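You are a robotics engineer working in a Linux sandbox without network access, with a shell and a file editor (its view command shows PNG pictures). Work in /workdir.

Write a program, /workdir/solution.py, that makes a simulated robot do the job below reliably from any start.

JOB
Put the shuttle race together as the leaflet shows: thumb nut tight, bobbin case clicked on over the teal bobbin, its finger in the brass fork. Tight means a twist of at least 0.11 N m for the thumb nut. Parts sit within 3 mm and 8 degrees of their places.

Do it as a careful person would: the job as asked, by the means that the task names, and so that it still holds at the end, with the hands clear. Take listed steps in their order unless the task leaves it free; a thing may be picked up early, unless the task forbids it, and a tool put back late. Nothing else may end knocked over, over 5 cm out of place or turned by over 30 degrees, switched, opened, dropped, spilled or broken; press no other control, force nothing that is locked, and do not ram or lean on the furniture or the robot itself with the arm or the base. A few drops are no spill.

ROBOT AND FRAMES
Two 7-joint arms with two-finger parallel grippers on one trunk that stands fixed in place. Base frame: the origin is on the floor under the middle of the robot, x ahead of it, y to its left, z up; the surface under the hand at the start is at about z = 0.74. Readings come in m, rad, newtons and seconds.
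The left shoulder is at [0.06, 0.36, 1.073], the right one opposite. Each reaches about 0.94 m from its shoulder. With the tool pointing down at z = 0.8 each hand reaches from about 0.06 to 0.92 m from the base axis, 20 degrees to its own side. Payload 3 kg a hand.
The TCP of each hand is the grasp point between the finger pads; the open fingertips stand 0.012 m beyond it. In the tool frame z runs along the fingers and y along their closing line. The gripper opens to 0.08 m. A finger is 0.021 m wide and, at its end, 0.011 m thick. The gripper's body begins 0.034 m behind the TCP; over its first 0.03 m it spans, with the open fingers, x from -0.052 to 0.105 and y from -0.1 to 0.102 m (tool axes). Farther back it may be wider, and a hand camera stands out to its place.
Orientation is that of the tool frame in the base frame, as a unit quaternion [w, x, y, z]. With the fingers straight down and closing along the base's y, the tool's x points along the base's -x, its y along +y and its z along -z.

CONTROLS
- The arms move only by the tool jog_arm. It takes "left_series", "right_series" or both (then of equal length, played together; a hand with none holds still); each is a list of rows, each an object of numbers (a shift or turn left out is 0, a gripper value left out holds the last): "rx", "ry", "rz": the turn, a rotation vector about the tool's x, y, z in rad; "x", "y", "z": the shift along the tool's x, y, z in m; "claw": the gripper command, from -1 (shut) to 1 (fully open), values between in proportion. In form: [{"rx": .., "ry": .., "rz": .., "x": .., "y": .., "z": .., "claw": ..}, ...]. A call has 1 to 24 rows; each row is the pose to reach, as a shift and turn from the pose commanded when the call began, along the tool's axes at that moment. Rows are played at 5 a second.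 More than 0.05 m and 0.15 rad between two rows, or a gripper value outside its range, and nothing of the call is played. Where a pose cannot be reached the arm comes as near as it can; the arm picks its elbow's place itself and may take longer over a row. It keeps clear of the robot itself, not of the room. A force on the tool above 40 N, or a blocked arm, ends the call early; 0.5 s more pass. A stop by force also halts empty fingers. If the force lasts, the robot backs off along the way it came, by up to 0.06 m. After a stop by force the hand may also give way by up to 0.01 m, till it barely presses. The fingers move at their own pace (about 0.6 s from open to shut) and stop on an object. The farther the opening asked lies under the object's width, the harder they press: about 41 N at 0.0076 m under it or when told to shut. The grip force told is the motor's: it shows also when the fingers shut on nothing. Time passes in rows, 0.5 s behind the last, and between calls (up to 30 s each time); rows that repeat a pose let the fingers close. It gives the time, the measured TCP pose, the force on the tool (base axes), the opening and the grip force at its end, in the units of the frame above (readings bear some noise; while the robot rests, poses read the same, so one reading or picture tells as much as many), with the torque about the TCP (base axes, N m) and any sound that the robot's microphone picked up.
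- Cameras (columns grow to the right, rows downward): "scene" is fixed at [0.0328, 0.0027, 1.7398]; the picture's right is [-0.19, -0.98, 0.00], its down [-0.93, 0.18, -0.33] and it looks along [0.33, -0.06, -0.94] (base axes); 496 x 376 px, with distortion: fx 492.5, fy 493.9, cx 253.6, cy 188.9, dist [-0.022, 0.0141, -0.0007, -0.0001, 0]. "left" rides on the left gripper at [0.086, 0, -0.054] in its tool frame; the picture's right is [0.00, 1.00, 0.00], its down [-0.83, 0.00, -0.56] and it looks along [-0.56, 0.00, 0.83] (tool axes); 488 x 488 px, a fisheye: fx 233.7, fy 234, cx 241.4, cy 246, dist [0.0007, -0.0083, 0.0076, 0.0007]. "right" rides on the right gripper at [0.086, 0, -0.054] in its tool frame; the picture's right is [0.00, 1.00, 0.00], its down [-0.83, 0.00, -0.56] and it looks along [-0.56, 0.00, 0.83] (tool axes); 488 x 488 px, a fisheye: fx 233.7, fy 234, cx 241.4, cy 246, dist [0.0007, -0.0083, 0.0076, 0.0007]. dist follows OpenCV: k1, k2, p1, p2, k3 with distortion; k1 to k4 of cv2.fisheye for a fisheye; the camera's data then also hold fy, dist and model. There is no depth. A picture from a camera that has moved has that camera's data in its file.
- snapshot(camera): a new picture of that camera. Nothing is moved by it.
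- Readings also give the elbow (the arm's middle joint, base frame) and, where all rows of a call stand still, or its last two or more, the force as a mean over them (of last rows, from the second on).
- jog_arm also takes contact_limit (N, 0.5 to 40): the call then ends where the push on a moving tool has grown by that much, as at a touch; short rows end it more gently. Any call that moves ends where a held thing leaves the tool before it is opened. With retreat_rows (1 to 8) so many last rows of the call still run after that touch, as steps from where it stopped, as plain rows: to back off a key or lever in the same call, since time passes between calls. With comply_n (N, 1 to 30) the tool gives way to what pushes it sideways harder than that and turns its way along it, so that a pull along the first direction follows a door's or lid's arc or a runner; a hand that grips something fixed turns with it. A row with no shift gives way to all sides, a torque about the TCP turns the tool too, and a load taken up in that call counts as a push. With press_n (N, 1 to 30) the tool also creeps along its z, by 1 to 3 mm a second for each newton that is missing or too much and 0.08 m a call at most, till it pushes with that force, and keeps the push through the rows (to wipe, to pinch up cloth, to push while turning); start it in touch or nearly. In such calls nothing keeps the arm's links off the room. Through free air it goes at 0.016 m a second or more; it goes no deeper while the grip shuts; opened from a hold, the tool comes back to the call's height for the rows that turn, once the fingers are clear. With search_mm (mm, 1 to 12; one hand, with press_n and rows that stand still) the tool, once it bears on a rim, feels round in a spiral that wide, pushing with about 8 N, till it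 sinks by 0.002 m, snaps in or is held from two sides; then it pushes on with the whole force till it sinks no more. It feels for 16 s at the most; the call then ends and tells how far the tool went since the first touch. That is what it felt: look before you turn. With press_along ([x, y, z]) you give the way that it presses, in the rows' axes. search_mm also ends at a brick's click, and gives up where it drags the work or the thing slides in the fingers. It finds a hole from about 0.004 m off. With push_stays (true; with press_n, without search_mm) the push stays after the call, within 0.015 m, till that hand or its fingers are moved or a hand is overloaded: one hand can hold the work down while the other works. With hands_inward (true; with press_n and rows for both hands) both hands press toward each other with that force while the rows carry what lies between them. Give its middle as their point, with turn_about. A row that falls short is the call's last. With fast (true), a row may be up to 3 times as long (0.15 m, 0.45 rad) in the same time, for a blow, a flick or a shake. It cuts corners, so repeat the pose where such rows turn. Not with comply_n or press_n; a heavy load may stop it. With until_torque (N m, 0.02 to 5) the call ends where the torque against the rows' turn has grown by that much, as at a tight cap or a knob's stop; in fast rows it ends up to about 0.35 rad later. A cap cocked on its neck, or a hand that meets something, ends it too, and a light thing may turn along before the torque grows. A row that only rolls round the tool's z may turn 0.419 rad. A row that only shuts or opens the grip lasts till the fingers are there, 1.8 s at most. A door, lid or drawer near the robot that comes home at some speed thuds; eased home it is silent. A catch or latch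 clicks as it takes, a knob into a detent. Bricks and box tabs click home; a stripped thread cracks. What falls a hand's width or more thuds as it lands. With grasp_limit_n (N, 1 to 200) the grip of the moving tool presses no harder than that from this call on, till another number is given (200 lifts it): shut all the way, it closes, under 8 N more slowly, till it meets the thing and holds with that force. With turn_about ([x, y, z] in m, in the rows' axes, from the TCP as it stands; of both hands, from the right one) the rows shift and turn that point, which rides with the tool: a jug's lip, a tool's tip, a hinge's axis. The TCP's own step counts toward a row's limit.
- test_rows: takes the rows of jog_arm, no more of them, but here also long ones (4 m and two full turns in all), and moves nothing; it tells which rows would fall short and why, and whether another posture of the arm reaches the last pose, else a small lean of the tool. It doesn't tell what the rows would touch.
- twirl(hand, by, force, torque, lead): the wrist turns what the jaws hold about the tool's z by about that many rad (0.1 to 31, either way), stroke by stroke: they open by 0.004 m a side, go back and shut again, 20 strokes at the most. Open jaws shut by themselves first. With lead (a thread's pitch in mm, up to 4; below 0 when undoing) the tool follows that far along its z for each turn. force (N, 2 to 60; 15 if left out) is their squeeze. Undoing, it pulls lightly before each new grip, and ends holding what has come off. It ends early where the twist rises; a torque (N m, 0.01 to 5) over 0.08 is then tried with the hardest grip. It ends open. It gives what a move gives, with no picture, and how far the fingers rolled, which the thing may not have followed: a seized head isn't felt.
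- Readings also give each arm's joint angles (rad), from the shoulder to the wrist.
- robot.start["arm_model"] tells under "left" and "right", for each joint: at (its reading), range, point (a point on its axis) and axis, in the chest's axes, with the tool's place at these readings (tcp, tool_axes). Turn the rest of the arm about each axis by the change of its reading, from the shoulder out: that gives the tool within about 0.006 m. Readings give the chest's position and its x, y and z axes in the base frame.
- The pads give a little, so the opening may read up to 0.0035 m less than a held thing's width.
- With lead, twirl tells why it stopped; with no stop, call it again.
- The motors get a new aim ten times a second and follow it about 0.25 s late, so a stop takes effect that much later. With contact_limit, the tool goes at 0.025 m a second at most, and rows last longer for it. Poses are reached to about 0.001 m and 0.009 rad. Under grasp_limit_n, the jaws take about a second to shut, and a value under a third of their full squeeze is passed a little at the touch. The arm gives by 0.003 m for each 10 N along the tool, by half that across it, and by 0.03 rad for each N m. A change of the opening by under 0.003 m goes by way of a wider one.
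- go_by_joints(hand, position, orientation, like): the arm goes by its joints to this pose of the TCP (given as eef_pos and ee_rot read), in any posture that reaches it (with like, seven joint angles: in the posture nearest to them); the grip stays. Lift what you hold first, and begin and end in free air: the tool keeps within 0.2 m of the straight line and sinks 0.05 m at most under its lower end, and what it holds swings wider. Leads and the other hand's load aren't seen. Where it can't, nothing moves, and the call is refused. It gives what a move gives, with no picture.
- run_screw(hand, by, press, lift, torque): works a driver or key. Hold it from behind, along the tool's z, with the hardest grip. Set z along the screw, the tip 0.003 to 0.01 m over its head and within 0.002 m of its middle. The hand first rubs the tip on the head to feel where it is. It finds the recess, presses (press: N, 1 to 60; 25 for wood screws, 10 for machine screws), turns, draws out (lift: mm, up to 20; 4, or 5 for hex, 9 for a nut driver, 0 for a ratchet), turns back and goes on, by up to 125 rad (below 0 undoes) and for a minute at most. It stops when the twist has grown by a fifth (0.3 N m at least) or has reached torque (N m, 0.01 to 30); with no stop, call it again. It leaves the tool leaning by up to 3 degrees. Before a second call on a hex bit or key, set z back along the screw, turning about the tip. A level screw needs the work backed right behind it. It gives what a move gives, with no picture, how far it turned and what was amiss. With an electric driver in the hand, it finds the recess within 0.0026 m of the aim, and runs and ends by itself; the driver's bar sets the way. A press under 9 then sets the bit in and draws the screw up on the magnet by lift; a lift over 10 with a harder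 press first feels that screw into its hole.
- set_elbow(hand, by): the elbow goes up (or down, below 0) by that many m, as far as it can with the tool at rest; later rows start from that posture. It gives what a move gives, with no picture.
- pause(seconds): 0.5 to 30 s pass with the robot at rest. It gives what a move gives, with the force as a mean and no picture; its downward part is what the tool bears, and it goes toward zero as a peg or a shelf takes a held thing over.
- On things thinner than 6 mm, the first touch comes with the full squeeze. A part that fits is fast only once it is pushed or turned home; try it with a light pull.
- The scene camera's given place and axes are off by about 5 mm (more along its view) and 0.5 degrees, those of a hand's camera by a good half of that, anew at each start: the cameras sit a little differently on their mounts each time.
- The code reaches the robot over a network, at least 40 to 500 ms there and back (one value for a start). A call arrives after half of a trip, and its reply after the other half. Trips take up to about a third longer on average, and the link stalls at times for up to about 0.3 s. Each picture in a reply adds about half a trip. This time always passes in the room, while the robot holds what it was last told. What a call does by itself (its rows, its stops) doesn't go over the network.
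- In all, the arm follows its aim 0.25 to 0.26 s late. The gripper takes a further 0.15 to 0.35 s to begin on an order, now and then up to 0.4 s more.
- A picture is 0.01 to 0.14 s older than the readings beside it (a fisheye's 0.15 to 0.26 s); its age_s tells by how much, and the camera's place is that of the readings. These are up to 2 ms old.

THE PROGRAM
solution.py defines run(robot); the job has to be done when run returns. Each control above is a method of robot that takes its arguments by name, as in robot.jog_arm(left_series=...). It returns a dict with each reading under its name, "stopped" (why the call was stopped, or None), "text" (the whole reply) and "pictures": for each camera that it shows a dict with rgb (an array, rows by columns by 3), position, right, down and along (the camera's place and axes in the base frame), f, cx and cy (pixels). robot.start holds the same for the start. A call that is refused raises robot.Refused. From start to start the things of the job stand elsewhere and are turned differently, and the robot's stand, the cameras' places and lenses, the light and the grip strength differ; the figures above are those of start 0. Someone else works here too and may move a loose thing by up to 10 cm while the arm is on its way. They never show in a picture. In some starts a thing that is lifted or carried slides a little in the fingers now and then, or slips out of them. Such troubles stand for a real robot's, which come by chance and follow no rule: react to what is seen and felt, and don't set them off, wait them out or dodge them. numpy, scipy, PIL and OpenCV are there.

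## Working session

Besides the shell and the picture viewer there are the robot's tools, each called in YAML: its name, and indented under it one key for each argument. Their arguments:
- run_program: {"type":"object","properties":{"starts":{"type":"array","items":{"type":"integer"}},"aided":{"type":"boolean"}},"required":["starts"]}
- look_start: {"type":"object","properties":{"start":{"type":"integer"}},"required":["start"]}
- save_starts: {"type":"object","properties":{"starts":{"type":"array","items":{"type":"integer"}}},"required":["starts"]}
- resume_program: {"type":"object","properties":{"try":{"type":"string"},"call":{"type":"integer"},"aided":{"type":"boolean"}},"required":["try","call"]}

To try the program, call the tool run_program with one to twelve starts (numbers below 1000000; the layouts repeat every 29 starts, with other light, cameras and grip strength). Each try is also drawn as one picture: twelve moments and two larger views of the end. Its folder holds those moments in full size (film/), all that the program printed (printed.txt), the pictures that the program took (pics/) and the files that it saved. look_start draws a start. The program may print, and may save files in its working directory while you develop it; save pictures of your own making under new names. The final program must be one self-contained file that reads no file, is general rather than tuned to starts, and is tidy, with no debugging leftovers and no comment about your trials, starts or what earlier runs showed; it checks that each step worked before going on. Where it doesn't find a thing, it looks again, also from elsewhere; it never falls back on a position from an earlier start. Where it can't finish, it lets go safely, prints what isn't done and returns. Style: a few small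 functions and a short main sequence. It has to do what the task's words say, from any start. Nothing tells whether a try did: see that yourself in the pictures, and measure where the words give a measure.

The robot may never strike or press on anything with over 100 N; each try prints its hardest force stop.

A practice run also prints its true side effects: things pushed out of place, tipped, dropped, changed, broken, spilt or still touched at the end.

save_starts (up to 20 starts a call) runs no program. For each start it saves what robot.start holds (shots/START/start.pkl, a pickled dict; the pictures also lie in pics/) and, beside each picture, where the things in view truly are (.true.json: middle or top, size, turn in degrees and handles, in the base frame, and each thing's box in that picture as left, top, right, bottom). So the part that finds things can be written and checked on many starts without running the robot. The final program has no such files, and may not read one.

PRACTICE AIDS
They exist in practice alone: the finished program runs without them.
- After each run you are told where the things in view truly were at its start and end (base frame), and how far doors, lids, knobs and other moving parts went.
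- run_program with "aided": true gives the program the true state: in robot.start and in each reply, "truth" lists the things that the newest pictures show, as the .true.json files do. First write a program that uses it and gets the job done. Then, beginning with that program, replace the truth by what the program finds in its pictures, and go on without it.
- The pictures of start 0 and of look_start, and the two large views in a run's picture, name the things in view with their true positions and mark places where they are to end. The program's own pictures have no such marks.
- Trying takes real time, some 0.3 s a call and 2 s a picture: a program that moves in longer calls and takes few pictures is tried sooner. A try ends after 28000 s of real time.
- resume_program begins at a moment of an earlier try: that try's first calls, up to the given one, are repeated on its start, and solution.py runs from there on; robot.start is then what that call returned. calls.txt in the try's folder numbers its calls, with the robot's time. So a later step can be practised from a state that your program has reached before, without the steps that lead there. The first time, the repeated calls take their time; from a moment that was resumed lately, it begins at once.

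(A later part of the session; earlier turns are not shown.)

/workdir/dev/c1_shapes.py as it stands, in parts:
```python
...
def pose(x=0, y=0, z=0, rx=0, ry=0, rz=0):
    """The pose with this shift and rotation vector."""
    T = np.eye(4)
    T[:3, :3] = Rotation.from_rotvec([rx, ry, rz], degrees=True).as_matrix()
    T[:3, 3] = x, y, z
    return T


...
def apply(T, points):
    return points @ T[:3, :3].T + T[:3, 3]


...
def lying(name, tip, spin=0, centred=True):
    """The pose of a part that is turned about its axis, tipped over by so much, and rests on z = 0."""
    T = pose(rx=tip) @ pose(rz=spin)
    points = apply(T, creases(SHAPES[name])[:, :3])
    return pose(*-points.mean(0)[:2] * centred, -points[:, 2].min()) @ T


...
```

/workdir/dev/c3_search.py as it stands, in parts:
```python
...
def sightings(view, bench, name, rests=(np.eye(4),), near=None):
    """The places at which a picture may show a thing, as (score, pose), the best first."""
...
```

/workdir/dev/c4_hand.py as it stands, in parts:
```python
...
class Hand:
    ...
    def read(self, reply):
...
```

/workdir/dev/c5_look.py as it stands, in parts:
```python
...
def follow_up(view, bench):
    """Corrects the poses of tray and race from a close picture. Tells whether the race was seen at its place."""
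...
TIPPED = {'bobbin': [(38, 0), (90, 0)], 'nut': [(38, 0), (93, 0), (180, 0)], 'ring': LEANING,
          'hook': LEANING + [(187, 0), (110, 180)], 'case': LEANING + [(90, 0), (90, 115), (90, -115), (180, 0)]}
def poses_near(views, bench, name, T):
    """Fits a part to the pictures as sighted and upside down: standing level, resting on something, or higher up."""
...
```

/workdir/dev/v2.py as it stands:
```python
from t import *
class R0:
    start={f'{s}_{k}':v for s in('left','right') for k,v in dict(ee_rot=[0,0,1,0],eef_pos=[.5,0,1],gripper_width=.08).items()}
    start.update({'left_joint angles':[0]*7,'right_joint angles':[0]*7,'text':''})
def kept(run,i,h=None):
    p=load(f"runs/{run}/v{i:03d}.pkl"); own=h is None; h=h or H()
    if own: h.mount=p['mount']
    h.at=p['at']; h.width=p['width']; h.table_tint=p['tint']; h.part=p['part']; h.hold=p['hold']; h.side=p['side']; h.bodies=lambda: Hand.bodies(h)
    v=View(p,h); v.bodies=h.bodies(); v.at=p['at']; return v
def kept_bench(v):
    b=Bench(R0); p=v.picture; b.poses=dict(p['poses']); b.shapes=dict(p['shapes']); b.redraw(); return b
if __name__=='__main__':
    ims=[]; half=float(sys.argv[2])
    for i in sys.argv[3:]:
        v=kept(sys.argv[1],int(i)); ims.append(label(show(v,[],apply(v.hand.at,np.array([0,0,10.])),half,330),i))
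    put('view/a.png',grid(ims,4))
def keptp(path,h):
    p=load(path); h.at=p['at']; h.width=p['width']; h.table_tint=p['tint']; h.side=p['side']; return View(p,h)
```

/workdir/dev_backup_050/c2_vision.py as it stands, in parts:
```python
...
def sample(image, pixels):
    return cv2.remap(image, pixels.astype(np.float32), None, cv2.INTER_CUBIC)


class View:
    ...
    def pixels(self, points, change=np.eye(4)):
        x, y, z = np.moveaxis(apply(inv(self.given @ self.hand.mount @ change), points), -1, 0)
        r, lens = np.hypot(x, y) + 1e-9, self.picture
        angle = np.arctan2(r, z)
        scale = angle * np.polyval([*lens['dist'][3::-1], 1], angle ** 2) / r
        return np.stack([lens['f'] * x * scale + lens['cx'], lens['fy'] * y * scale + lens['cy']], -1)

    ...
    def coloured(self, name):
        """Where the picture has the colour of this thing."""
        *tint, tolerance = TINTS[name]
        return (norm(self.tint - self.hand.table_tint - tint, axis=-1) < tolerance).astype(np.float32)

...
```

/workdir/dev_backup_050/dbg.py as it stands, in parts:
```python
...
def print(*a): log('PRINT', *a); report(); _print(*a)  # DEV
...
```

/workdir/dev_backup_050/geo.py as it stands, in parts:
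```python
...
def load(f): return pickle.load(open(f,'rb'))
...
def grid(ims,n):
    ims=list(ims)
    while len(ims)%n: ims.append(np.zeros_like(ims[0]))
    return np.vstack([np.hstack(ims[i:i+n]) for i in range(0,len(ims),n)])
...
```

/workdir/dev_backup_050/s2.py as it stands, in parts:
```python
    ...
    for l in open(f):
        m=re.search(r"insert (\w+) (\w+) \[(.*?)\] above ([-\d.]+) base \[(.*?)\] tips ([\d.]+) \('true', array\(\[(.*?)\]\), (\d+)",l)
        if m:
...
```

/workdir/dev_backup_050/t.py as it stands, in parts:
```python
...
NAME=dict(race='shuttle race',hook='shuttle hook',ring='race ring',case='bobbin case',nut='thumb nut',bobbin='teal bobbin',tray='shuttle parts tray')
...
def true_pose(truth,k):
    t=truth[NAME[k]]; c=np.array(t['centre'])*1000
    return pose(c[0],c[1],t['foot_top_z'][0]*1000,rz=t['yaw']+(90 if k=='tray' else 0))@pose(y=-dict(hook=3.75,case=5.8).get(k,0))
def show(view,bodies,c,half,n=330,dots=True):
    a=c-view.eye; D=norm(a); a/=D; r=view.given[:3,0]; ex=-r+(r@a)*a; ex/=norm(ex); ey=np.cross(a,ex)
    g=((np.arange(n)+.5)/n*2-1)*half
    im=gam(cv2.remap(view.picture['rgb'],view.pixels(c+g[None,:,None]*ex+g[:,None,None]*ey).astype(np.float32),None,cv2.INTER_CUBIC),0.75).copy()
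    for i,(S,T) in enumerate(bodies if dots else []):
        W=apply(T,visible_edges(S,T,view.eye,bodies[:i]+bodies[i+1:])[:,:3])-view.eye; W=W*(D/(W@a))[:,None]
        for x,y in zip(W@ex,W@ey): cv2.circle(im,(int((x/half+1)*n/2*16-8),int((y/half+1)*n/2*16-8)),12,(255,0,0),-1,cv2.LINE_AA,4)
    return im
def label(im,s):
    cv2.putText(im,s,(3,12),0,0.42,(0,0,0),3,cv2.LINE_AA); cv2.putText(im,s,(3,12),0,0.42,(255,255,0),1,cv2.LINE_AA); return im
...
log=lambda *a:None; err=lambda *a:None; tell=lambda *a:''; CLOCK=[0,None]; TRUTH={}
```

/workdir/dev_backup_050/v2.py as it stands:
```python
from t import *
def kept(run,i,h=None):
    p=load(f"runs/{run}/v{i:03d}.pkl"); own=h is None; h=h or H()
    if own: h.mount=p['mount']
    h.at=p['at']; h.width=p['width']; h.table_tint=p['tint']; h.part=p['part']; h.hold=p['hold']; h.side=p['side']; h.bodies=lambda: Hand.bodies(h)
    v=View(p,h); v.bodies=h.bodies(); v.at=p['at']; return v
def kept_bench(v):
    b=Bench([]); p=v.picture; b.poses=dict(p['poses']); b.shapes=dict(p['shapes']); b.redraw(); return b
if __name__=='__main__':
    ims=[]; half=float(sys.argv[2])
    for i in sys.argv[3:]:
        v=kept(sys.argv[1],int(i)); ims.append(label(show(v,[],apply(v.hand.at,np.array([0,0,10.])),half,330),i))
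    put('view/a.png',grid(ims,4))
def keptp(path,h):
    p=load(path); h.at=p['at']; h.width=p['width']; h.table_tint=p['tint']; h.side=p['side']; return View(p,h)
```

run_program:
  starts: [1,2,5,9,13,17,20,24]
  aided: true

```text
start 1: the program ran to its end; ended at 1083 s after 602 calls; force stops 0; side effects: none; picture: runs/054_start1/film.png
truly, at the start (base frame, m): shuttle race middle [0.605, -0.077, 0.761], turned -8.0 degrees; shuttle hook middle [0.647, -0.209, 0.749], turned -94.0 degrees; teal bobbin middle [0.606, -0.385, 0.746], turned -108.0 degrees; race ring middle [0.49, 0.071, 0.746], turned -139.0 degrees; thumb nut middle [0.635, -0.319, 0.748], turned -35.0 degrees; bobbin case middle [0.511, -0.334, 0.755], turned 46.0 degrees; leaflet middle [0.813, -0.154, 0.873], turned -99.0 degrees; shuttle parts tray middle [0.525, -0.26, 0.747], turned -90.0 degrees; yellow t-shirt middle [0.756, 0.299, 0.777]; green long-sleeved top middle [0.753, -0.503, 0.769]
truly, at the end (base frame, m): shuttle race middle [0.605, -0.077, 0.761], turned -8.0 degrees; shuttle hook middle [0.663, -0.03, 0.755], turned -153.0 degrees; race ring middle [0.634, -0.014, 0.759], turned -105.0 degrees; thumb nut middle [0.62, 0.048, 0.75], turned 26.0 degrees; bobbin case middle [0.606, -0.071, 0.778], turned -11.0 degrees; shuttle parts tray middle [0.525, -0.26, 0.747], turned -90.0 degrees; leaflet middle [0.813, -0.154, 0.873], turned -99.0 degrees; yellow t-shirt middle [0.756, 0.299, 0.777]

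start 2: the program ran to its end; ended at 1089 s after 682 calls; force stops 0; side effects: none; picture: runs/054_start2/film.png
truly, at the start (base frame, m): shuttle race middle [0.481, 0.012, 0.761], turned 160.0 degrees; shuttle hook middle [0.629, 0.013, 0.749], turned -20.0 degrees; teal bobbin middle [0.65, -0.106, 0.746], turned 116.0 degrees; race ring middle [0.468, 0.131, 0.746], turned -88.0 degrees; thumb nut middle [0.534, 0.12, 0.748], turned 28.0 degrees; bobbin case middle [0.516, -0.344, 0.749], turned 176.0 degrees; shuttle parts tray middle [0.48, -0.204, 0.747], turned -89.0 degrees; yellow t-shirt middle [0.756, 0.35, 0.777]; leaflet middle [0.806, -0.072, 0.873], turned -92.0 degrees; green long-sleeved top middle [0.753, -0.453, 0.769]
truly, at the end (base frame, m): shuttle race middle [0.481, 0.012, 0.761], turned 160.0 degrees; shuttle hook middle [0.48, 0.009, 0.771], turned 161.0 degrees; race ring middle [0.481, 0.012, 0.774], turned 161.0 degrees; thumb nut middle [0.477, 0.063, 0.75], turned -19.0 degrees; bobbin case middle [0.479, 0.006, 0.774], turned 161.0 degrees; shuttle parts tray middle [0.48, -0.204, 0.747], turned -89.0 degrees; leaflet middle [0.806, -0.072, 0.873], turned -92.0 degrees; yellow t-shirt middle [0.756, 0.35, 0.777]

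start 5: the program ran to its end; ended at 776 s after 503 calls; force stops 0; side effects: none; picture: runs/054_start5/film.png
truly, at the start (base frame, m): shuttle race middle [0.421, 0.14, 0.761], turned -153.0 degrees; shuttle hook middle [0.589, -0.216, 0.749], turned 126.0 degrees; teal bobbin middle [0.527, -0.339, 0.746], turned -35.0 degrees; race ring middle [0.545, -0.122, 0.759], turned 151.0 degrees; thumb nut middle [0.352, -0.036, 0.748], turned -69.0 degrees; bobbin case middle [0.571, 0.13, 0.749], turned -43.0 degrees; yellow t-shirt middle [0.706, 0.35, 0.777]; shuttle parts tray middle [0.475, -0.21, 0.747], turned -90.0 degrees; leaflet middle [0.744, -0.084, 0.873], turned -92.0 degrees; green long-sleeved top middle [0.703, -0.453, 0.769]
truly, at the end (base frame, m): shuttle race middle [0.421, 0.14, 0.761], turned -153.0 degrees; shuttle hook middle [0.552, -0.023, 0.753], turned -161.0 degrees; teal bobbin middle [0.449, 0.042, 0.75], turned -131.0 degrees; race ring middle [0.421, 0.14, 0.774], turned -153.0 degrees; thumb nut middle [0.388, 0.123, 0.786], turned -9.0 degrees; bobbin case middle [0.387, 0.023, 0.75], turned -11.0 degrees; shuttle parts tray middle [0.475, -0.21, 0.747], turned -90.0 degrees; leaflet middle [0.744, -0.084, 0.873], turned -92.0 degrees

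start 9: the program ran to its end; ended at 848 s after 550 calls; force stops 0; side effects: none; picture: runs/054_start9/film.png
truly, at the start (base frame, m): shuttle race middle [0.426, 0.225, 0.761], turned 4.0 degrees; teal bobbin middle [0.57, 0.196, 0.746], turned 155.0 degrees; race ring middle [0.351, 0.125, 0.746], turned 155.0 degrees; thumb nut middle [0.568, 0.074, 0.748], turned -159.0 degrees; bobbin case middle [0.463, 0.029, 0.755], turned 40.0 degrees; leaflet middle [0.724, 0.063, 0.873], turned -82.0 degrees; shuttle parts tray middle [0.479, -0.072, 0.747], turned -92.0 degrees; yellow t-shirt middle [0.706, 0.499, 0.777]; green long-sleeved top middle [0.703, -0.303, 0.769]
truly, at the end (base frame, m): shuttle race middle [0.426, 0.225, 0.761], turned 4.0 degrees; shuttle hook middle [0.426, 0.227, 0.771], turned 1.0 degrees; teal bobbin middle [0.425, 0.224, 0.77], turned -140.0 degrees; race ring middle [0.426, 0.225, 0.774], turned 4.0 degrees; thumb nut middle [0.412, -0.272, 0.75], turned 108.0 degrees; bobbin case middle [0.45, 0.277, 0.753], turned 121.0 degrees; yellow t-shirt middle [0.706, 0.499, 0.777]; leaflet middle [0.742, 0.068, 0.873], turned -85.0 degrees; shuttle parts tray middle [0.479, -0.072, 0.747], turned -92.0 degrees
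truly, parts that move: mailer left front ear turns from 90 (shut) to 0 (open) degrees: -0 at the start, -0 to -0 on the way, -0 at the end; mailer front wall turns from 90 (shut) to 0 (open) degrees: 0 at the start, 0 to 0 on the way, 0 at the end; mailer right front ear turns from 90 (shut) to 0 (open) degrees: -0 at the start, -0 to -0 on the way, -0 at the end

start 13: the program ran to its end; ended at 934 s after 524 calls; force stops 2, the hardest at 40 N; side effects: none; picture: runs/054_start13/film.png
truly, at the start (base frame, m): shuttle race middle [0.574, 0.116, 0.761], turned -81.0 degrees; shuttle hook middle [0.352, -0.352, 0.749], turned 121.0 degrees; teal bobbin middle [0.549, -0.307, 0.752], turned -119.0 degrees; race ring middle [0.348, -0.075, 0.746], turned -8.0 degrees; thumb nut middle [0.611, -0.287, 0.748], turned 179.0 degrees; bobbin case middle [0.465, -0.26, 0.755], turned -131.0 degrees; green long-sleeved top middle [0.703, -0.453, 0.769]; leaflet middle [0.745, -0.078, 0.873], turned -90.0 degrees; yellow t-shirt middle [0.706, 0.35, 0.777]; shuttle parts tray middle [0.475, -0.21, 0.747], turned -90.0 degrees
truly, at the end (base frame, m): shuttle race middle [0.574, 0.116, 0.761], turned -81.0 degrees; shuttle hook middle [0.529, 0.076, 0.757], turned 167.0 degrees; teal bobbin middle [0.537, -0.049, 0.75], turned 52.0 degrees; race ring middle [0.575, 0.117, 0.774], turned -81.0 degrees; thumb nut middle [0.435, -0.305, 0.756], turned -89.0 degrees; bobbin case middle [0.581, 0.117, 0.771], turned -80.0 degrees; leaflet middle [0.746, -0.078, 0.873], turned -91.0 degrees; yellow t-shirt middle [0.706, 0.35, 0.777]; shuttle parts tray middle [0.475, -0.21, 0.747], turned -90.0 degrees

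start 17: the program ran to its end; ended at 771 s after 450 calls; force stops 0; side effects: none; picture: runs/054_start17/film.png
truly, at the start (base frame, m): shuttle race middle [0.465, 0.223, 0.761], turned 105.0 degrees; shuttle hook middle [0.647, -0.133, 0.749], turned -108.0 degrees; teal bobbin middle [0.458, -0.059, 0.752], turned 116.0 degrees; race ring middle [0.5, 0.061, 0.746], turned -145.0 degrees; thumb nut middle [0.394, 0.07, 0.748], turned -12.0 degrees; bobbin case middle [0.547, -0.095, 0.755], turned -41.0 degrees; shuttle parts tray middle [0.525, -0.11, 0.747], turned -90.0 degrees; yellow t-shirt middle [0.756, 0.449, 0.777]
truly, at the end (base frame, m): shuttle race middle [0.465, 0.223, 0.761], turned 105.0 degrees; shuttle hook middle [0.462, 0.221, 0.771], turned 103.0 degrees; teal bobbin middle [0.465, 0.222, 0.77], turned -129.0 degrees; race ring middle [0.465, 0.222, 0.774], turned 105.0 degrees; thumb nut middle [0.569, 0.229, 0.75], turned 108.0 degrees; bobbin case middle [0.547, -0.095, 0.755], turned -41.0 degrees; shuttle parts tray middle [0.525, -0.11, 0.747], turned -90.0 degrees; leaflet middle [0.802, 0.118, 0.873], turned -92.0 degrees; green long-sleeved top middle [0.753, -0.353, 0.769]

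start 20: the program ran to its end; ended at 680 s after 418 calls; force stops 0; side effects: none; picture: runs/054_start20/film.png
truly, at the start (base frame, m): shuttle race middle [0.477, 0.112, 0.761], turned 99.0 degrees; shuttle hook middle [0.548, -0.144, 0.749], turned -12.0 degrees; teal bobbin middle [0.315, -0.093, 0.746], turned 18.0 degrees; race ring middle [0.455, -0.038, 0.76], turned 68.0 degrees; thumb nut middle [0.47, -0.178, 0.754], turned 87.0 degrees; bobbin case middle [0.3, -0.041, 0.749], turned -164.0 degrees; leaflet middle [0.707, 0.05, 0.873], turned -85.0 degrees; green long-sleeved top middle [0.653, -0.353, 0.769]; yellow t-shirt middle [0.656, 0.45, 0.777]; shuttle parts tray middle [0.432, -0.108, 0.747], turned -93.0 degrees
truly, at the end (base frame, m): shuttle race middle [0.477, 0.111, 0.761], turned 99.0 degrees; shuttle hook middle [0.474, 0.11, 0.771], turned 99.0 degrees; teal bobbin middle [0.428, 0.073, 0.746], turned -134.0 degrees; race ring middle [0.477, 0.112, 0.774], turned 99.0 degrees; thumb nut middle [0.347, 0.079, 0.75], turned 41.0 degrees; bobbin case middle [0.4, 0.107, 0.75], turned 44.0 degrees; shuttle parts tray middle [0.432, -0.108, 0.747], turned -93.0 degrees; leaflet middle [0.707, 0.05, 0.873], turned -85.0 degrees; yellow t-shirt middle [0.656, 0.45, 0.777]

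start 24: the program ran to its end; ended at 995 s after 664 calls; force stops 1, the hardest at 40 N; side effects: none; picture: runs/054_start24/film.png
truly, at the start (base frame, m): shuttle race middle [0.61, -0.027, 0.761], turned -54.0 degrees; shuttle hook middle [0.511, -0.165, 0.755], turned 11.0 degrees; teal bobbin middle [0.702, -0.108, 0.746], turned 162.0 degrees; race ring middle [0.415, -0.228, 0.746], turned 79.0 degrees; thumb nut middle [0.487, 0.073, 0.748], turned -27.0 degrees; bobbin case middle [0.718, -0.297, 0.749], turned -38.0 degrees; shuttle parts tray middle [0.541, -0.232, 0.747], turned -92.0 degrees; yellow t-shirt middle [0.806, 0.299, 0.777]; leaflet middle [0.863, -0.102, 0.873], turned -90.0 degrees
truly, at the end (base frame, m): shuttle race middle [0.61, -0.026, 0.761], turned -54.0 degrees; shuttle hook middle [0.613, -0.025, 0.771], turned -57.0 degrees; teal bobbin middle [0.611, -0.027, 0.77], turned 32.0 degrees; race ring middle [0.61, -0.027, 0.774], turned -54.0 degrees; thumb nut middle [0.541, 0.14, 0.75], turned 20.0 degrees; bobbin case middle [0.615, -0.023, 0.774], turned -54.0 degrees; shuttle parts tray middle [0.541, -0.232, 0.747], turned -92.0 degrees; leaflet middle [0.863, -0.102, 0.873], turned -90.0 degrees; yellow t-shirt middle [0.806, 0.299, 0.777]
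truly, parts that move: mailer left front ear turns from 90 (shut) to 0 (open) degrees: -0 at the start, -0 to -0 on the way, -0 at the end
```

```bash
cd /workdir; for r in runs/054_*; do echo == $r; grep -E "HIGH|RESULT|turn up|PRINT|jog" $r/log.txt | sed "s/('true', array//; s/stopped in row//; s/; the commanded pose is now the measured one//; s/  */ /g" | cut -c1-150 | grep -v "jog.*held thing"; done
```

```text
== runs/054_start1
[23 c98 204s] HIGH hook table 45 ([-103.9, -57.1, 0. , 43. ]), 0)
[30 c134 262s] HIGH hook top -28 ([ -10.7, 6.3, 27. , -177. ]), 2)
[37 c165 312s] HIGH hook edge 0 ([ 46.1, 55.3, -6. , -146. ]), 32)
[43 c186 341s] RESULT hook False ([ 46.1, 55.3, -6. , -146. ]), 32)
[48 c213 396s] HIGH bobbin edge -28 ([-44.5, -56.8, 0. , 175. ]), 180)
[55 c245 449s] HIGH bobbin tray 45 ([ -62.4, -209.7, 6. , 145. ]), 180)
[62 c279 500s] HIGH bobbin tray 52 ([ -75.7, -194.4, 6. , 103. ]), 180)
[71 c318 565s] RESULT bobbin True ([ 0.9, 1.1, 22. , 115. ]), 180)
[76 c344 615s] HIGH ring edge 0.0 ([ 29.2, 36.4, 27. , -97. ]), 1)
[84 c372 658s] RESULT ring False ([ 29.2, 36.4, 27. , -97. ]), 1)
[89 c397 711s] HIGH nut edge -28 ([ 107.7, -12.1, 0. , -169. ]), 180)
[95 c419 756s] turn up nut 50.43 [ 9.17 -0.54 -6.19 -0.1 -14.8 -4.3 ] 17.38 113.21 tilts 14.0 52.0
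[101 c449 811s] RESULT nut False ([ -8.8, 119.9, -3. , 41. ]), 90)
[106 c475 865s] HIGH case edge 52 ([-53.7, 55.8, 0. , -17. ]), 180)
[112 c498 894s] turn up case 30.77 [ -1.43 -1.8 1.74 -22.7 48.05 45.49] 24.94 100.37 tilts 52.0 28.0
[116 c519 937s] turn up case 13.91 [ -8.1 -4.55 14.62 -125.77 -33.35 -96.58] 24.93 23.04 tilts 14.0 52.0
[121 c548 995s] PRINT a finger met something beside the case
[131 c602 1083s] RESULT case False ([-0.1, 0.3, 24. , -3. ]), 23)
== runs/054_start13
[21 c94 192s] HIGH hook edge 52 ([ 24., -30., 12., -86.]), 25)
[27 c117 220s] RESULT hook False ([ 24., -30., 12., -86.]), 25)
[32 c144 281s] HIGH bobbin table 45 ([157.2, -62.4, 0. , 133. ]), 90)
[38 c164 303s] RESULT bobbin False ([157.2, -62.4, 0. , 133. ]), 90)
[43 c190 345s] HIGH ring table 22.5 ([ 90.2, -139.8, 0. , -179. ]), 0)
[48 c211 373s] jog 1 (right hand): the force on the tool passed its limit at 40 N (the readings are from after the [-0.9 -0.87 0.2 -0.02 0.23 0.06] {}
[50 c224 399s] HIGH ring top 0.0 ([ 10.4, 53. , -1. , 176. ]), 23)
[56 c250 449s] PRINT the ring did not come up
[63 c290 537s] jog 1 (left hand): the force on the tool passed its limit at 40 N (the readings are from after the [ 1.77 0.72 0.43 -0.04 0.16 0.09] {}
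[70 c332 599s] RESULT ring True ([-0., -0., 28., 0.]), 0)
[75 c359 657s] HIGH nut tray 52 ([ 394.1, -203.1, 2. , -8. ]), 90)
[81 c378 679s] RESULT nut False ([ 394.1, -203.1, 2. , -8. ]), 90)
[86 c402 725s] HIGH case table 45 ([ 116.9, -160. , 0. , -4. ]), 0)
[93 c432 777s] HIGH case tray 45 ([ 432.7, -178.8, 0. , 39. ]), 0)
[100 c463 832s] HIGH case table 45 ([ 106.9, -122.1, -9. , 92. ]), 90)
[104 c477 848s] turn up case 18.3 [ 10.37 -5.04 8.56 -147.12 34.26 74.16] 25.13 25.5 tilts 36.0 28.0
[113 c524 933s] RESULT case True ([ 0.2, 1.3, 22. , 1. ]), 0)
== runs/054_start17
[21 c90 185s] HIGH hook edge 40 ([-37.8, 32.7, 16. , 165. ]), 0)
[28 c124 242s] HIGH hook top 52 ([ 40.8, -55.4, -1. , 76. ]), 25)
[39 c174 319s] PRINT the hook slipped out
[41 c182 329s] RESULT hook True ([ 0. , 0.4, 22. , -1. ]), 0)
[46 c210 381s] HIGH bobbin edge 0 ([-24.5, 70.8, 0. , 94. ]), 180)
[53 c244 430s] HIGH bobbin top 0 ([ 5.6, 13. , 37. , 122. ]), 180)
[60 c278 491s] HIGH bobbin tray 52 ([-369.4, 43.1, 6. , 102. ]), 0)
[69 c317 559s] RESULT bobbin True ([ -1. , 0.3, 24. , 126. ]), 0)
[74 c343 606s] HIGH ring top -14.0 ([ 22.9, -49.6, -3. , 10. ]), 24)
[84 c390 678s] RESULT ring True ([-1. , 0.3, 28. , -0. ]), 0)
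[89 c418 729s] HIGH nut top -28 ([ -21.1, -102. , -3. , 3. ]), 90)
[95 c443 759s] RESULT nut False ([ -21.1, -102. , -3. , 3. ]), 90)
[95 c446 766s] jog [37.99 58.54 -0.5 -0.17 -0.19 -5.65] {} at [594.8 -61.6 811.5 0.12 -0.23 -22.96] [-0.3, -0.8, -0.2]
[95 c448 768s] jog [40.93 45.29 -0.5 -0.17 -0.2 -4.5 ] {} at [594.8 -61.6 811.5 0.12 -0.23 -22.96] [0.2, 0.6, -0.3]
[95 c450 771s] jog [46.25 52.58 -0.5 -0.17 -0.19 -4.98] {} at [594.8 -61.6 811.5 0.12 -0.23 -22.96] [0.5, -0.8, 0.4]
[95 c450 771s] RESULT case False ([-331.6, 7.9, 6. , -146. ]), 0)
== runs/054_start2
[21 c86 156s] HIGH hook edge -28 ([ 77.3, -64. , 0. , 66. ]), 0)
[28 c118 203s] HIGH hook table 45 ([ 147.9, -213.1, 0. , 145. ]), 0)
[34 c144 239s] PRINT 9 (left hand): the held thing left the tool
[43 c185 298s] RESULT hook True ([ 0.9, -0.2, 22. , -0. ]), 0)
[48 c214 357s] HIGH bobbin top -28 ([ 34.4, -18.4, 16. , 56. ]), 0)
[55 c248 404s] HIGH bobbin edge 52 ([-19.7, -30.6, 16. , -41. ]), 0)
[62 c281 455s] HIGH bobbin tray 52 ([-88.6, 141.2, 15. , -8. ]), 0)
[71 c321 509s] RESULT bobbin True ([ 0.3, -0.9, 24. , 13. ]), 0)
[76 c347 561s] HIGH ring tray 22.5 ([-55.9, 206.3, 6. , 96. ]), 0)
[83 c381 609s] HIGH ring tray 26.0 ([-144.5, 160.2, 5. , 33. ]), 6)
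[90 c415 672s] HIGH ring table 22.5 ([ 112.5, -203.8, 0. , 92. ]), 0)
[95 c433 693s] PRINT the ring is no longer there
[102 c471 762s] RESULT ring True ([ 0., 0., 28., 1.]), 0)
[107 c495 799s] HIGH nut edge 0 ([ 21.2, -46.6, -3. , -179. ]), 90)
[113 c517 822s] RESULT nut False ([ 21.2, -46.6, -3. , -179. ]), 90)
[118 c546 893s] HIGH case table 45 ([ 85.1, -219.1, 0. , 169. ]), 0)
[124 c572 936s] PRINT 5 (left hand): the held thing left the tool
[133 c612 997s] HIGH case top 40 ([ -0.5, -9.9, 32. , -37. ]), 8)
[147 c682 1089s] RESULT case True ([-0.1, 0.5, 25. , 1. ]), 0)
== runs/054_start20
[21 c89 170s] HIGH hook edge -28 ([ 25.8, -57.2, -3. , 58. ]), 26)
[30 c130 225s] RESULT hook True ([-0.6, -0.6, 22. , -1. ]), 0)
[35 c156 275s] HIGH bobbin top 40 ([14. , -7.3, 27. , 40. ]), 3)
[40 c175 299s] PRINT a finger met something beside the bobbin
[45 c202 348s] HIGH bobbin table 52 ([-17.2, 70.6, -4. , -70. ]), 90)
[51 c220 368s] RESULT bobbin False ([-17.2, 70.6, -4. , -70. ]), 90)
[56 c245 411s] HIGH ring table 26.0 ([-26.9, 92.3, 0. , -34. ]), 0)
[63 c279 463s] HIGH ring top -14.0 ([ 12.9, -52.7, -5. , -19. ]), 22)
[72 c321 527s] RESULT ring True ([ 1. , -0.2, 28. , 0. ]), 0)
[77 c346 578s] HIGH nut table 52 ([-10.4, 132.3, -4. , -59. ]), 90)
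[83 c368 603s] RESULT nut False ([-10.4, 132.3, -4. , -59. ]), 90)
[88 c391 644s] HIGH case table 52 ([ 3.3, 73.4, -9. , -55. ]), 90)
[96 c418 680s] RESULT case False ([ 3.3, 73.4, -9. , -55. ]), 90)
== runs/054_start24
[21 c89 152s] HIGH hook edge 40 ([ 37.4, -60.5, 0. , -94. ]), 0)
[28 c124 206s] HIGH hook table 52 ([-127.9, 20.1, 0. , 55. ]), 0)
[35 c156 251s] HIGH hook edge -28 ([-17.6, -70.9, 0. , -80. ]), 0)
[44 c197 304s] RESULT hook True ([-0.6, -1. , 22. , -2. ]), 0)
[49 c224 356s] HIGH bobbin top 40 ([ 9. , -11.5, 27. , -27. ]), 2)
[56 c257 406s] HIGH bobbin table 52 ([-118. , 89.4, 0. , 100. ]), 0)
[63 c293 462s] HIGH bobbin top -28 ([ 12. , -12.4, 27. , 77. ]), 3)
[72 c334 513s] RESULT bobbin True ([ 0.2, -1.4, 24. , 84. ]), 0)
[75 c348 538s] jog 1 (left hand): the force on the tool passed its limit at 40 N (the readings are from after the [-0.21 0.75 0.1 0. 0. 0.04] {} at [ 
[77 c361 569s] HIGH ring table 22.5 ([-131.2, 37.2, 0. , 33. ]), 0)
[84 c392 611s] HIGH ring table 22.5 ([-143.5, 74.6, 0. , 155. ]), 0)
[91 c426 654s] HIGH ring table 22.5 ([-148.8, 76. , 0. , 174. ]), 0)
[97 c452 686s] PRINT 6 (left hand): the held thing left the tool
[101 c474 716s] PRINT 7 (left hand): the held thing left the tool
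[108 c508 767s] RESULT ring True ([ 1.4, 0.2, 28. , 0. ]), 0)
[113 c532 806s] HIGH nut table 52 ([-169.9, 19.6, 0. , 29. ]), 180)
[119 c554 827s] turn up nut 34.45 [ -1.42 -2.87 -0.93 -30. 47.1 61.37] 19.91 99.05 tilts 52.0 28.0
[125 c583 871s] RESULT nut False ([-174.9, 41.8, -4. , 74. ]), 90)
[130 c612 930s] HIGH case top -28 ([-9.8, -2.3, 32. , 1. ]), 13)
[141 c664 995s] RESULT case True ([ 0.5, 0. , 25. , 0. ]), 0)
== runs/054_start5
[21 c87 165s] HIGH hook table 52 ([ -7.6, 237.6, -6. , -22. ]), 122)
[27 c110 189s] RESULT hook False ([ -7.6, 237.6, -6. , -22. ]), 122)
[32 c135 237s] HIGH bobbin table 52 ([ -1.8, 119.9, 0. , 129. ]), 0)
[39 c169 283s] HIGH bobbin edge -28 ([ 20. , 100.9, 0. , 22. ]), 90)
[45 c190 304s] RESULT bobbin False ([ 20. , 100.9, 0. , 22. ]), 90)
[50 c214 351s] HIGH ring edge 0.0 ([ 51.8, -65.7, 0. , 5. ]), 0)
[57 c247 397s] HIGH ring edge -14.0 ([ 39.7, 49.3, -6. , -22. ]), 24)
[62 c263 416s] PRINT a finger met something beside the ring
[65 c277 441s] PRINT a finger met something beside the ring
[68 c290 465s] PRINT a finger met something beside the ring
[71 c305 492s] PRINT a finger met something beside the ring
[76 c332 532s] RESULT ring False ([ 0., 0., 28., -0.]), 0)
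[81 c356 568s] HIGH nut table 52 ([ 63.2, 135. , 0. , -122. ]), 180)
[87 c375 586s] turn up nut 35.3 [ -3.02 0.03 -1.08 -43.21 0.52 -173.27] 19.75 100.0 tilts 28.0 52.0
[96 c424 668s] RESULT nut True ([ 37.1, 0.2, 38. , 144. ]), 0)
[101 c449 710s] HIGH case edge 40 ([43.5, 24.7, 16. , -1. ]), 0)
[108 c483 754s] HIGH case edge 0 ([ 87. , 93.4, -9. , 142. ]), 90)
[114 c503 776s] RESULT case False ([ 87. , 93.4, -9. , 142. ]), 90)
== runs/054_start9
[21 c85 161s] HIGH hook top 0 ([-11.1, -18.3, 28. , -93. ]), 0)
[28 c115 202s] HIGH hook top 52 ([-21.2, -3.7, 28. , -35. ]), 0)
[35 c146 244s] HIGH hook top 40 ([-13. , -7.8, 27. , 5. ]), 2)
[45 c190 298s] RESULT hook True ([ 0.1, -0.8, 22. , -2. ]), 0)
[50 c215 342s] HIGH bobbin edge 40 ([68.5, 91.4, 0. , 45. ]), 0)
[57 c247 390s] HIGH bobbin table 45 ([114.8, -92.2, -3. , -63. ]), 90)
[61 c263 406s] turn up bobbin 14.21 [ -0.45 7.87 8.89 81.38 -78.94 62.84] 20.44 23.35 tilts 14.0 52.0
[70 c314 484s] RESULT bobbin True ([ -1. , 0.1, 24. , -144. ]), 0)
[75 c339 524s] HIGH ring table 22.5 ([ 41.2, -99.1, 0. , 61. ]), 0)
[82 c372 572s] HIGH ring top 0.0 ([ -9.9, -12.3, 15. , -81. ]), 20)
[94 c424 649s] RESULT ring True ([ 0., 0., 28., -0.]), 0)
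[99 c451 698s] HIGH nut tray 52 ([ 149.6, -354.3, 0. , -1. ]), 180)
[105 c471 718s] turn up nut 36.77 [ 3.14 -0.32 -0.97 -1.31 -28.98 -5.06] 19.84 99.0 tilts 28.0 52.0
[111 c504 777s] RESULT nut False ([ -48.6, -494.8, -3. , 104. ]), 90)
[116 c530 824s] HIGH case edge 52 ([ 32.7, 52.8, -7. , 117. ]), 131)
[122 c550 848s] RESULT case False ([ 32.7, 52.8, -7. , 117. ]), 131)
```

```bash
cd /workdir; cat > dev/ds.py <<'E'
from v2 import *
import re
def index():
    D=[]
    for f in sorted(glob.glob('runs/04[3-9]*/log.txt')+glob.glob('runs/0[5-9]*/log.txt')):
        run=f.split('/')[1]; seen=set()
        for l in open(f):
            m=re.match(r'\[(\d+) .*\] (?:inspect \w+|SAMPLE) (\w+)',l)
            if not m or int(m[1]) in seen: continue
            i,name=int(m[1]),m[2]; seen.add(i)
            try: p=load(f'runs/{run}/v{i:03d}.pkl'); q=load(f'runs/{run}/v{i-1:03d}.pkl')
            except FileNotFoundError: continue
            if NAME[name] not in p['truth']: continue
            t=p['truth'][NAME[name]]; c=np.array(t['centre'])*1000
            spot=(apply(q['at'],np.array([65,0,0.]))+apply(p['at'],np.array([10,0,0.])))/2
            rc=true_pose(p['truth'],'race')
            D.append(dict(run=run,i=i,name=name,c=c,tilt=t['tilt'],yaw=t['yaw'],spot=spot,d=norm((spot-c)[:2]),rel=apply(inv(rc),c),sample='SAMPLE' in l))
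    pickle.dump(D,open('dev/ds.pkl','wb')); return D
def item(d):
    v=kept(d['run'],d['i']-1); w=kept(d['run'],d['i'],v.hand); b=kept_bench(w); b.poses.pop(d['name'],None)
    if d['run'][:3]=='054':   # parts left lying by the experiment
        pass
    for u in v,w: u.hand.at=u.at; follow_up(u,b)
    spot=pose(*d['spot'][:2],float(b.read(b.ground,d['spot'])))
    return [v,w],b,spot
def tipped(d): return 10<d['tilt']<(170 if d['name']=='bobbin' else 181)
if __name__=='__main__':
    D=index(); import collections
    print(len(D),collections.Counter((d['name'],'far' if d['d']>45 else 'tipped' if tipped(d) else 'up') for d in D))
E
python3 dev/ds.py; cat > dev/k9.py <<'E'
from ds import *
D=pickle.load(open('dev/ds.pkl','rb')); ims=[]; seen=[]
for k,d in enumerate(D):
    if d['d']<30 and tipped(d) and d['name'] in sys.argv[1:] and not any(r==d['run'] and norm(c-d['c'])<2 for r,c in seen):
        seen.append((d['run'],d['c'])); v=kept(d['run'],d['i']-1)
        im=show(v,[],d['c'],30,170); m=v.coloured(d['name']); v.picture=dict(v.picture,rgb=(np.dstack([m]*3)*255).astype(np.uint8))
        ims.append(np.vstack([label(im,f"{k} {d['tilt']}"),cv2.resize(show(v,[],d['c'],30,170),(170,110))]))
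put('view/a.png',grid(ims,9))
E
python3 dev/k9.py nut bobbin case hook
```

```text
1467 Counter({('nut', 'far'): 233, ('hook', 'up'): 183, ('bobbin', 'up'): 183, ('ring', 'up'): 180, ('case', 'up'): 175, ('nut', 'up'): 146, ('bobbin', 'far'): 108, ('hook', 'far'): 74, ('nut', 'tipped'): 44, ('case', 'tipped'): 41, ('case', 'far'): 35, ('ring', 'tipped'): 30, ('hook', 'tipped'): 23, ('bobbin', 'tipped'): 11, ('ring', 'far'): 1})
```

View /workdir/view/a.png

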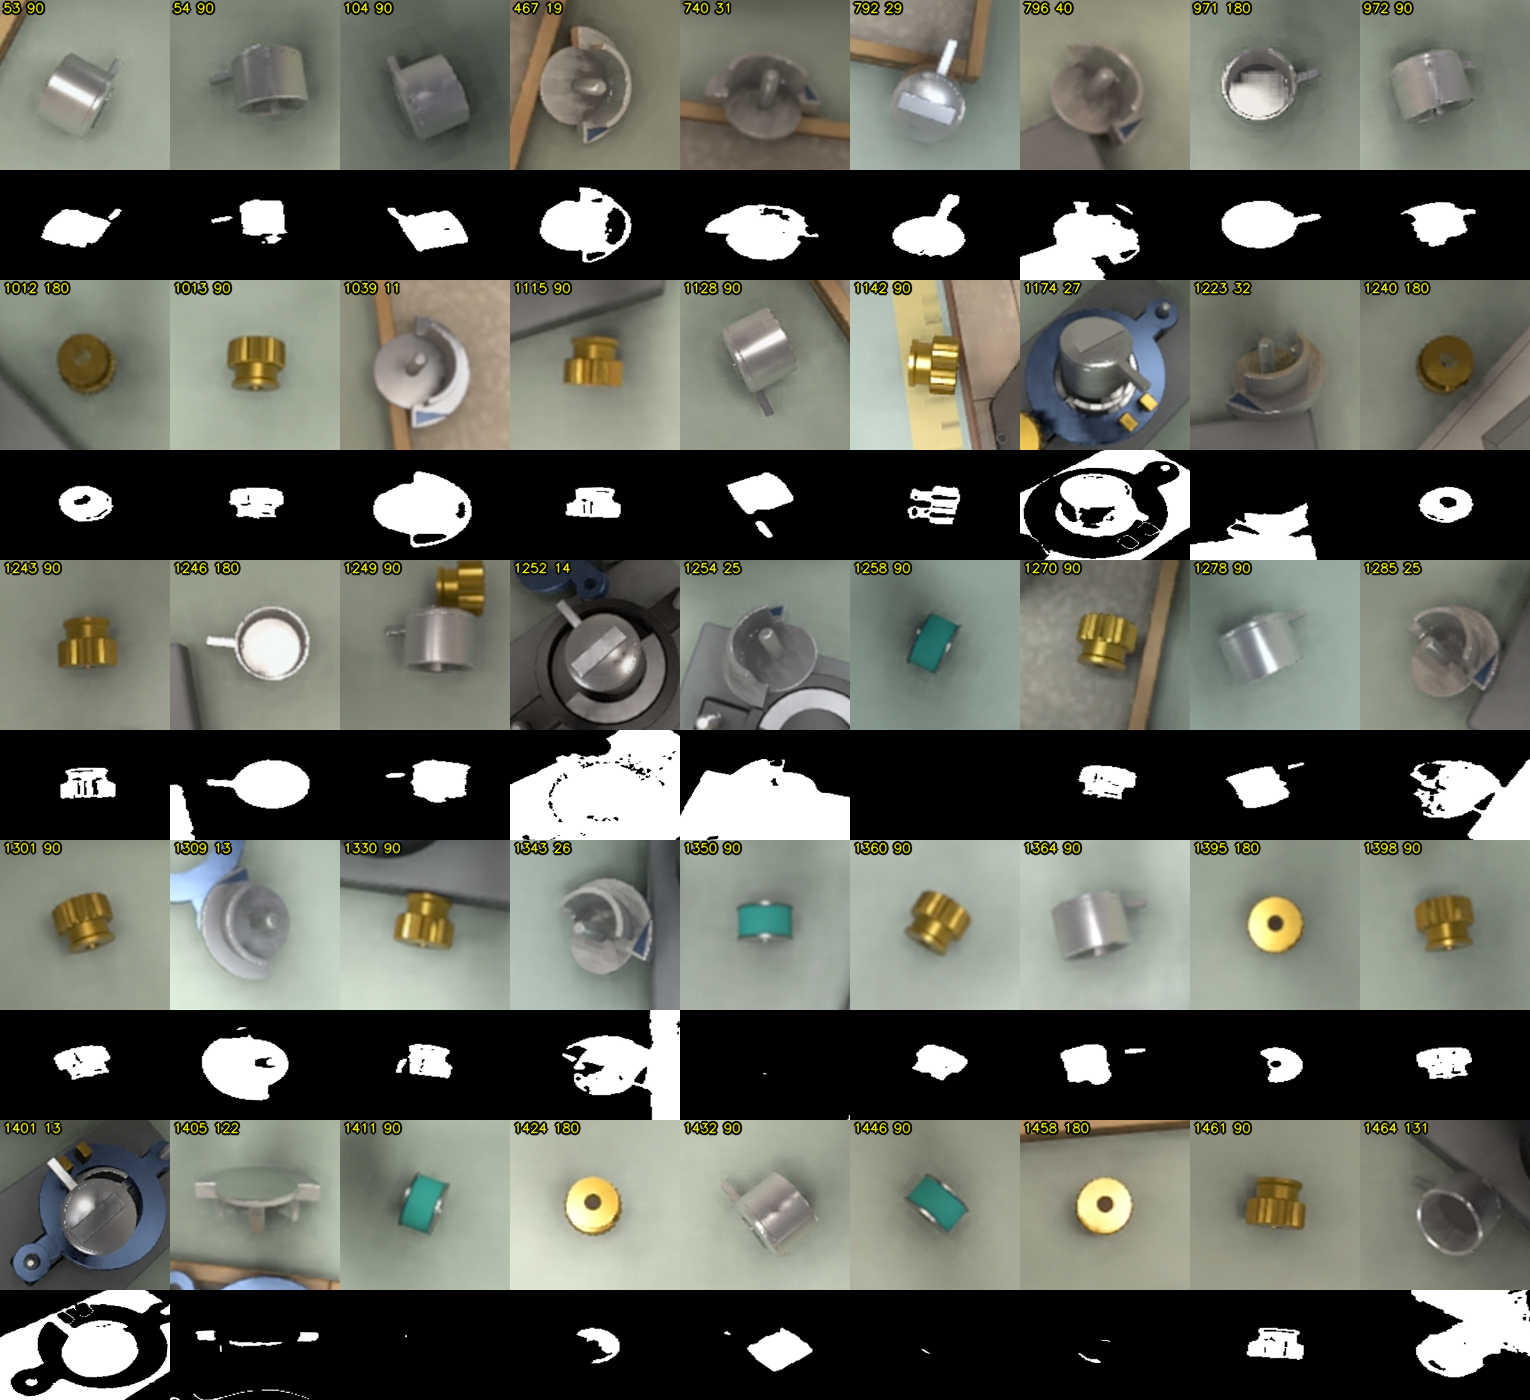

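```bash
cd /workdir; cat > dev/k10.py <<'E'
from ds import *
D=pickle.load(open('dev/ds.pkl','rb'))
def tint(k,off=(0,0,0),r=5):
    d=D[k]; v=kept(d['run'],d['i']-1); P=d['c']+np.array(off)+np.mgrid[-r:r+.1,-r:r+.1,0:1].reshape(3,-1).T
    t=sample(v.tint,v.pixels(P)[None])[0]-v.hand.table_tint
    return np.percentile(t,[10,50,90],axis=0).T.round(1).tolist()
for k in 1258,1350,1411,1446: print('teal',k,tint(k,r=3))
for k in 1012,1013,1115,1142,1243,1270,1395,1424,1458: print('nut',k,tint(k,r=6))
print('ruler',tint(1142,(0,18,-10),2),tint(1142,(0,-18,-10),2))
for k in 1223,1405,1285,1343: print('hook',k,tint(k,r=5))
sh=[k for k,d in enumerate(D) if d['name']=='nut' and d['d']>100][:60:12]
for k in sh:
    d=D[k]; v=kept(d['run'],d['i']-1); P=np.r_[d['spot'][:2],750]+np.mgrid[-9:9,-9:9,0:1].reshape(3,-1).T
    print('far',np.percentile(sample(v.tint,v.pixels(P)[None])[0]-v.hand.table_tint,[10,50,90],axis=0).T.round(1).tolist())
E
python3 dev/k10.py
```

```text
teal 1258 [[12.0, 12.5, 13.0], [-8.1, -7.9, -7.5]]
teal 1350 [[4.9, 11.5, 11.9], [-7.5, -7.2, -3.4]]
teal 1411 [[10.3, 11.9, 12.5], [-7.7, -7.4, -6.4]]
teal 1446 [[9.1, 11.8, 12.1], [-7.8, -7.6, -5.9]]
nut 1012 [[3.9, 6.8, 7.6], [5.0, 8.5, 9.0]]
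nut 1013 [[4.6, 7.5, 9.3], [6.4, 8.9, 10.3]]
nut 1115 [[5.4, 7.0, 9.0], [7.2, 9.2, 10.6]]
nut 1142 [[1.4, 5.8, 9.1], [2.4, 7.6, 10.4]]
nut 1243 [[5.4, 8.1, 10.4], [7.0, 9.5, 11.2]]
nut 1270 [[4.7, 7.1, 9.4], [6.8, 8.9, 10.8]]
nut 1395 [[2.3, 5.2, 6.5], [2.8, 6.3, 8.2]]
nut 1424 [[0.8, 4.5, 6.6], [1.3, 4.5, 7.6]]
nut 1458 [[0.3, 2.6, 3.4], [0.7, 2.3, 3.8]]
ruler [[1.8, 2.1, 2.1], [3.4, 3.5, 3.6]] [[2.4, 2.4, 2.5], [3.8, 3.8, 3.9]]
hook 1223 [[-1.0, 0.1, 0.9], [-0.2, 1.2, 3.1]]
hook 1405 [[-1.3, -0.5, 0.5], [-0.1, 0.2, 0.9]]
hook 1285 [[-1.7, -1.4, -1.0], [-0.2, 0.1, 0.3]]
hook 1343 [[-1.5, -1.3, -0.6], [0.0, 0.2, 0.4]]
far [[2.3, 5.3, 5.9], [3.9, 7.1, 7.5]]
far [[5.1, 6.0, 7.6], [6.7, 7.4, 9.3]]
far [[0.6, 5.6, 6.6], [1.2, 7.6, 8.2]]
far [[4.9, 5.4, 6.1], [6.6, 6.8, 7.6]]
far [[2.1, 5.5, 6.6], [3.7, 7.6, 8.2]]
```

```bash
cd /workdir; cat > dev/k11.py <<'E'
from ds import *
import cProfile,pstats
D=pickle.load(open('dev/ds.pkl','rb'))
views,b,spot=item(D[1364]); name='case'
def work():
    for _, T in sightings(views[0], b, name, [lying(name,*w) for w in TIPPED[name]], spot)[:12]: list(poses_near(views,b,name,T))
work(); cProfile.run('work()','/tmp/p'); pstats.Stats('/tmp/p').sort_stats('cumtime').print_stats(18)
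E
OMP_NUM_THREADS=1 python3 dev/k11.py | tail -26 | cut -c1-150
```

```text
         575224 function calls (575189 primitive calls) in 2.999 seconds

   Ordered by: cumulative time
   List reduced from 261 to 18 due to restriction <18>

   ncalls  tottime  percall  cumtime  percall filename:lineno(function)
       24    0.018    0.001    1.852    0.077 dev/c2_vision.py:88(fit)
      384    0.040    0.000    0.890    0.002 dev/c2_vision.py:73(edge_equations)
      104    0.066    0.001    0.884    0.008 dev/c1_shapes.py:181(visible_edges)
     1448    0.674    0.000    0.694    0.000 dev/c1_shapes.py:98(inside)
        1    0.416    0.416    0.557    0.557 dev/c3_search.py:32(sightings)
      384    0.181    0.000    0.448    0.001 dev/c2_vision.py:59(nearest_edge)
     3087    0.087    0.000    0.295    0.000 dev/c2_vision.py:33(pixels)
     1182    0.002    0.000    0.221    0.000 dev/c2_vision.py:11(sample)
     1182    0.212    0.000    0.212    0.000 {remap}
      104    0.007    0.000    0.130    0.001 dev/c1_shapes.py:168(contours)
     5012    0.113    0.000    0.113    0.000 {method 'reduce' of 'numpy.ufunc' objects}
      104    0.003    0.000    0.090    0.001 dev/c1_shapes.py:140(filled_around)
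     6423    0.086    0.000    0.086    0.000 dev/c1_shapes.py:35(apply)
      104    0.002    0.000    0.073    0.001 {built-in method builtins.sum}
     1352    0.010    0.000    0.070    0.000 dev/c1_shapes.py:145(<genexpr>)
```

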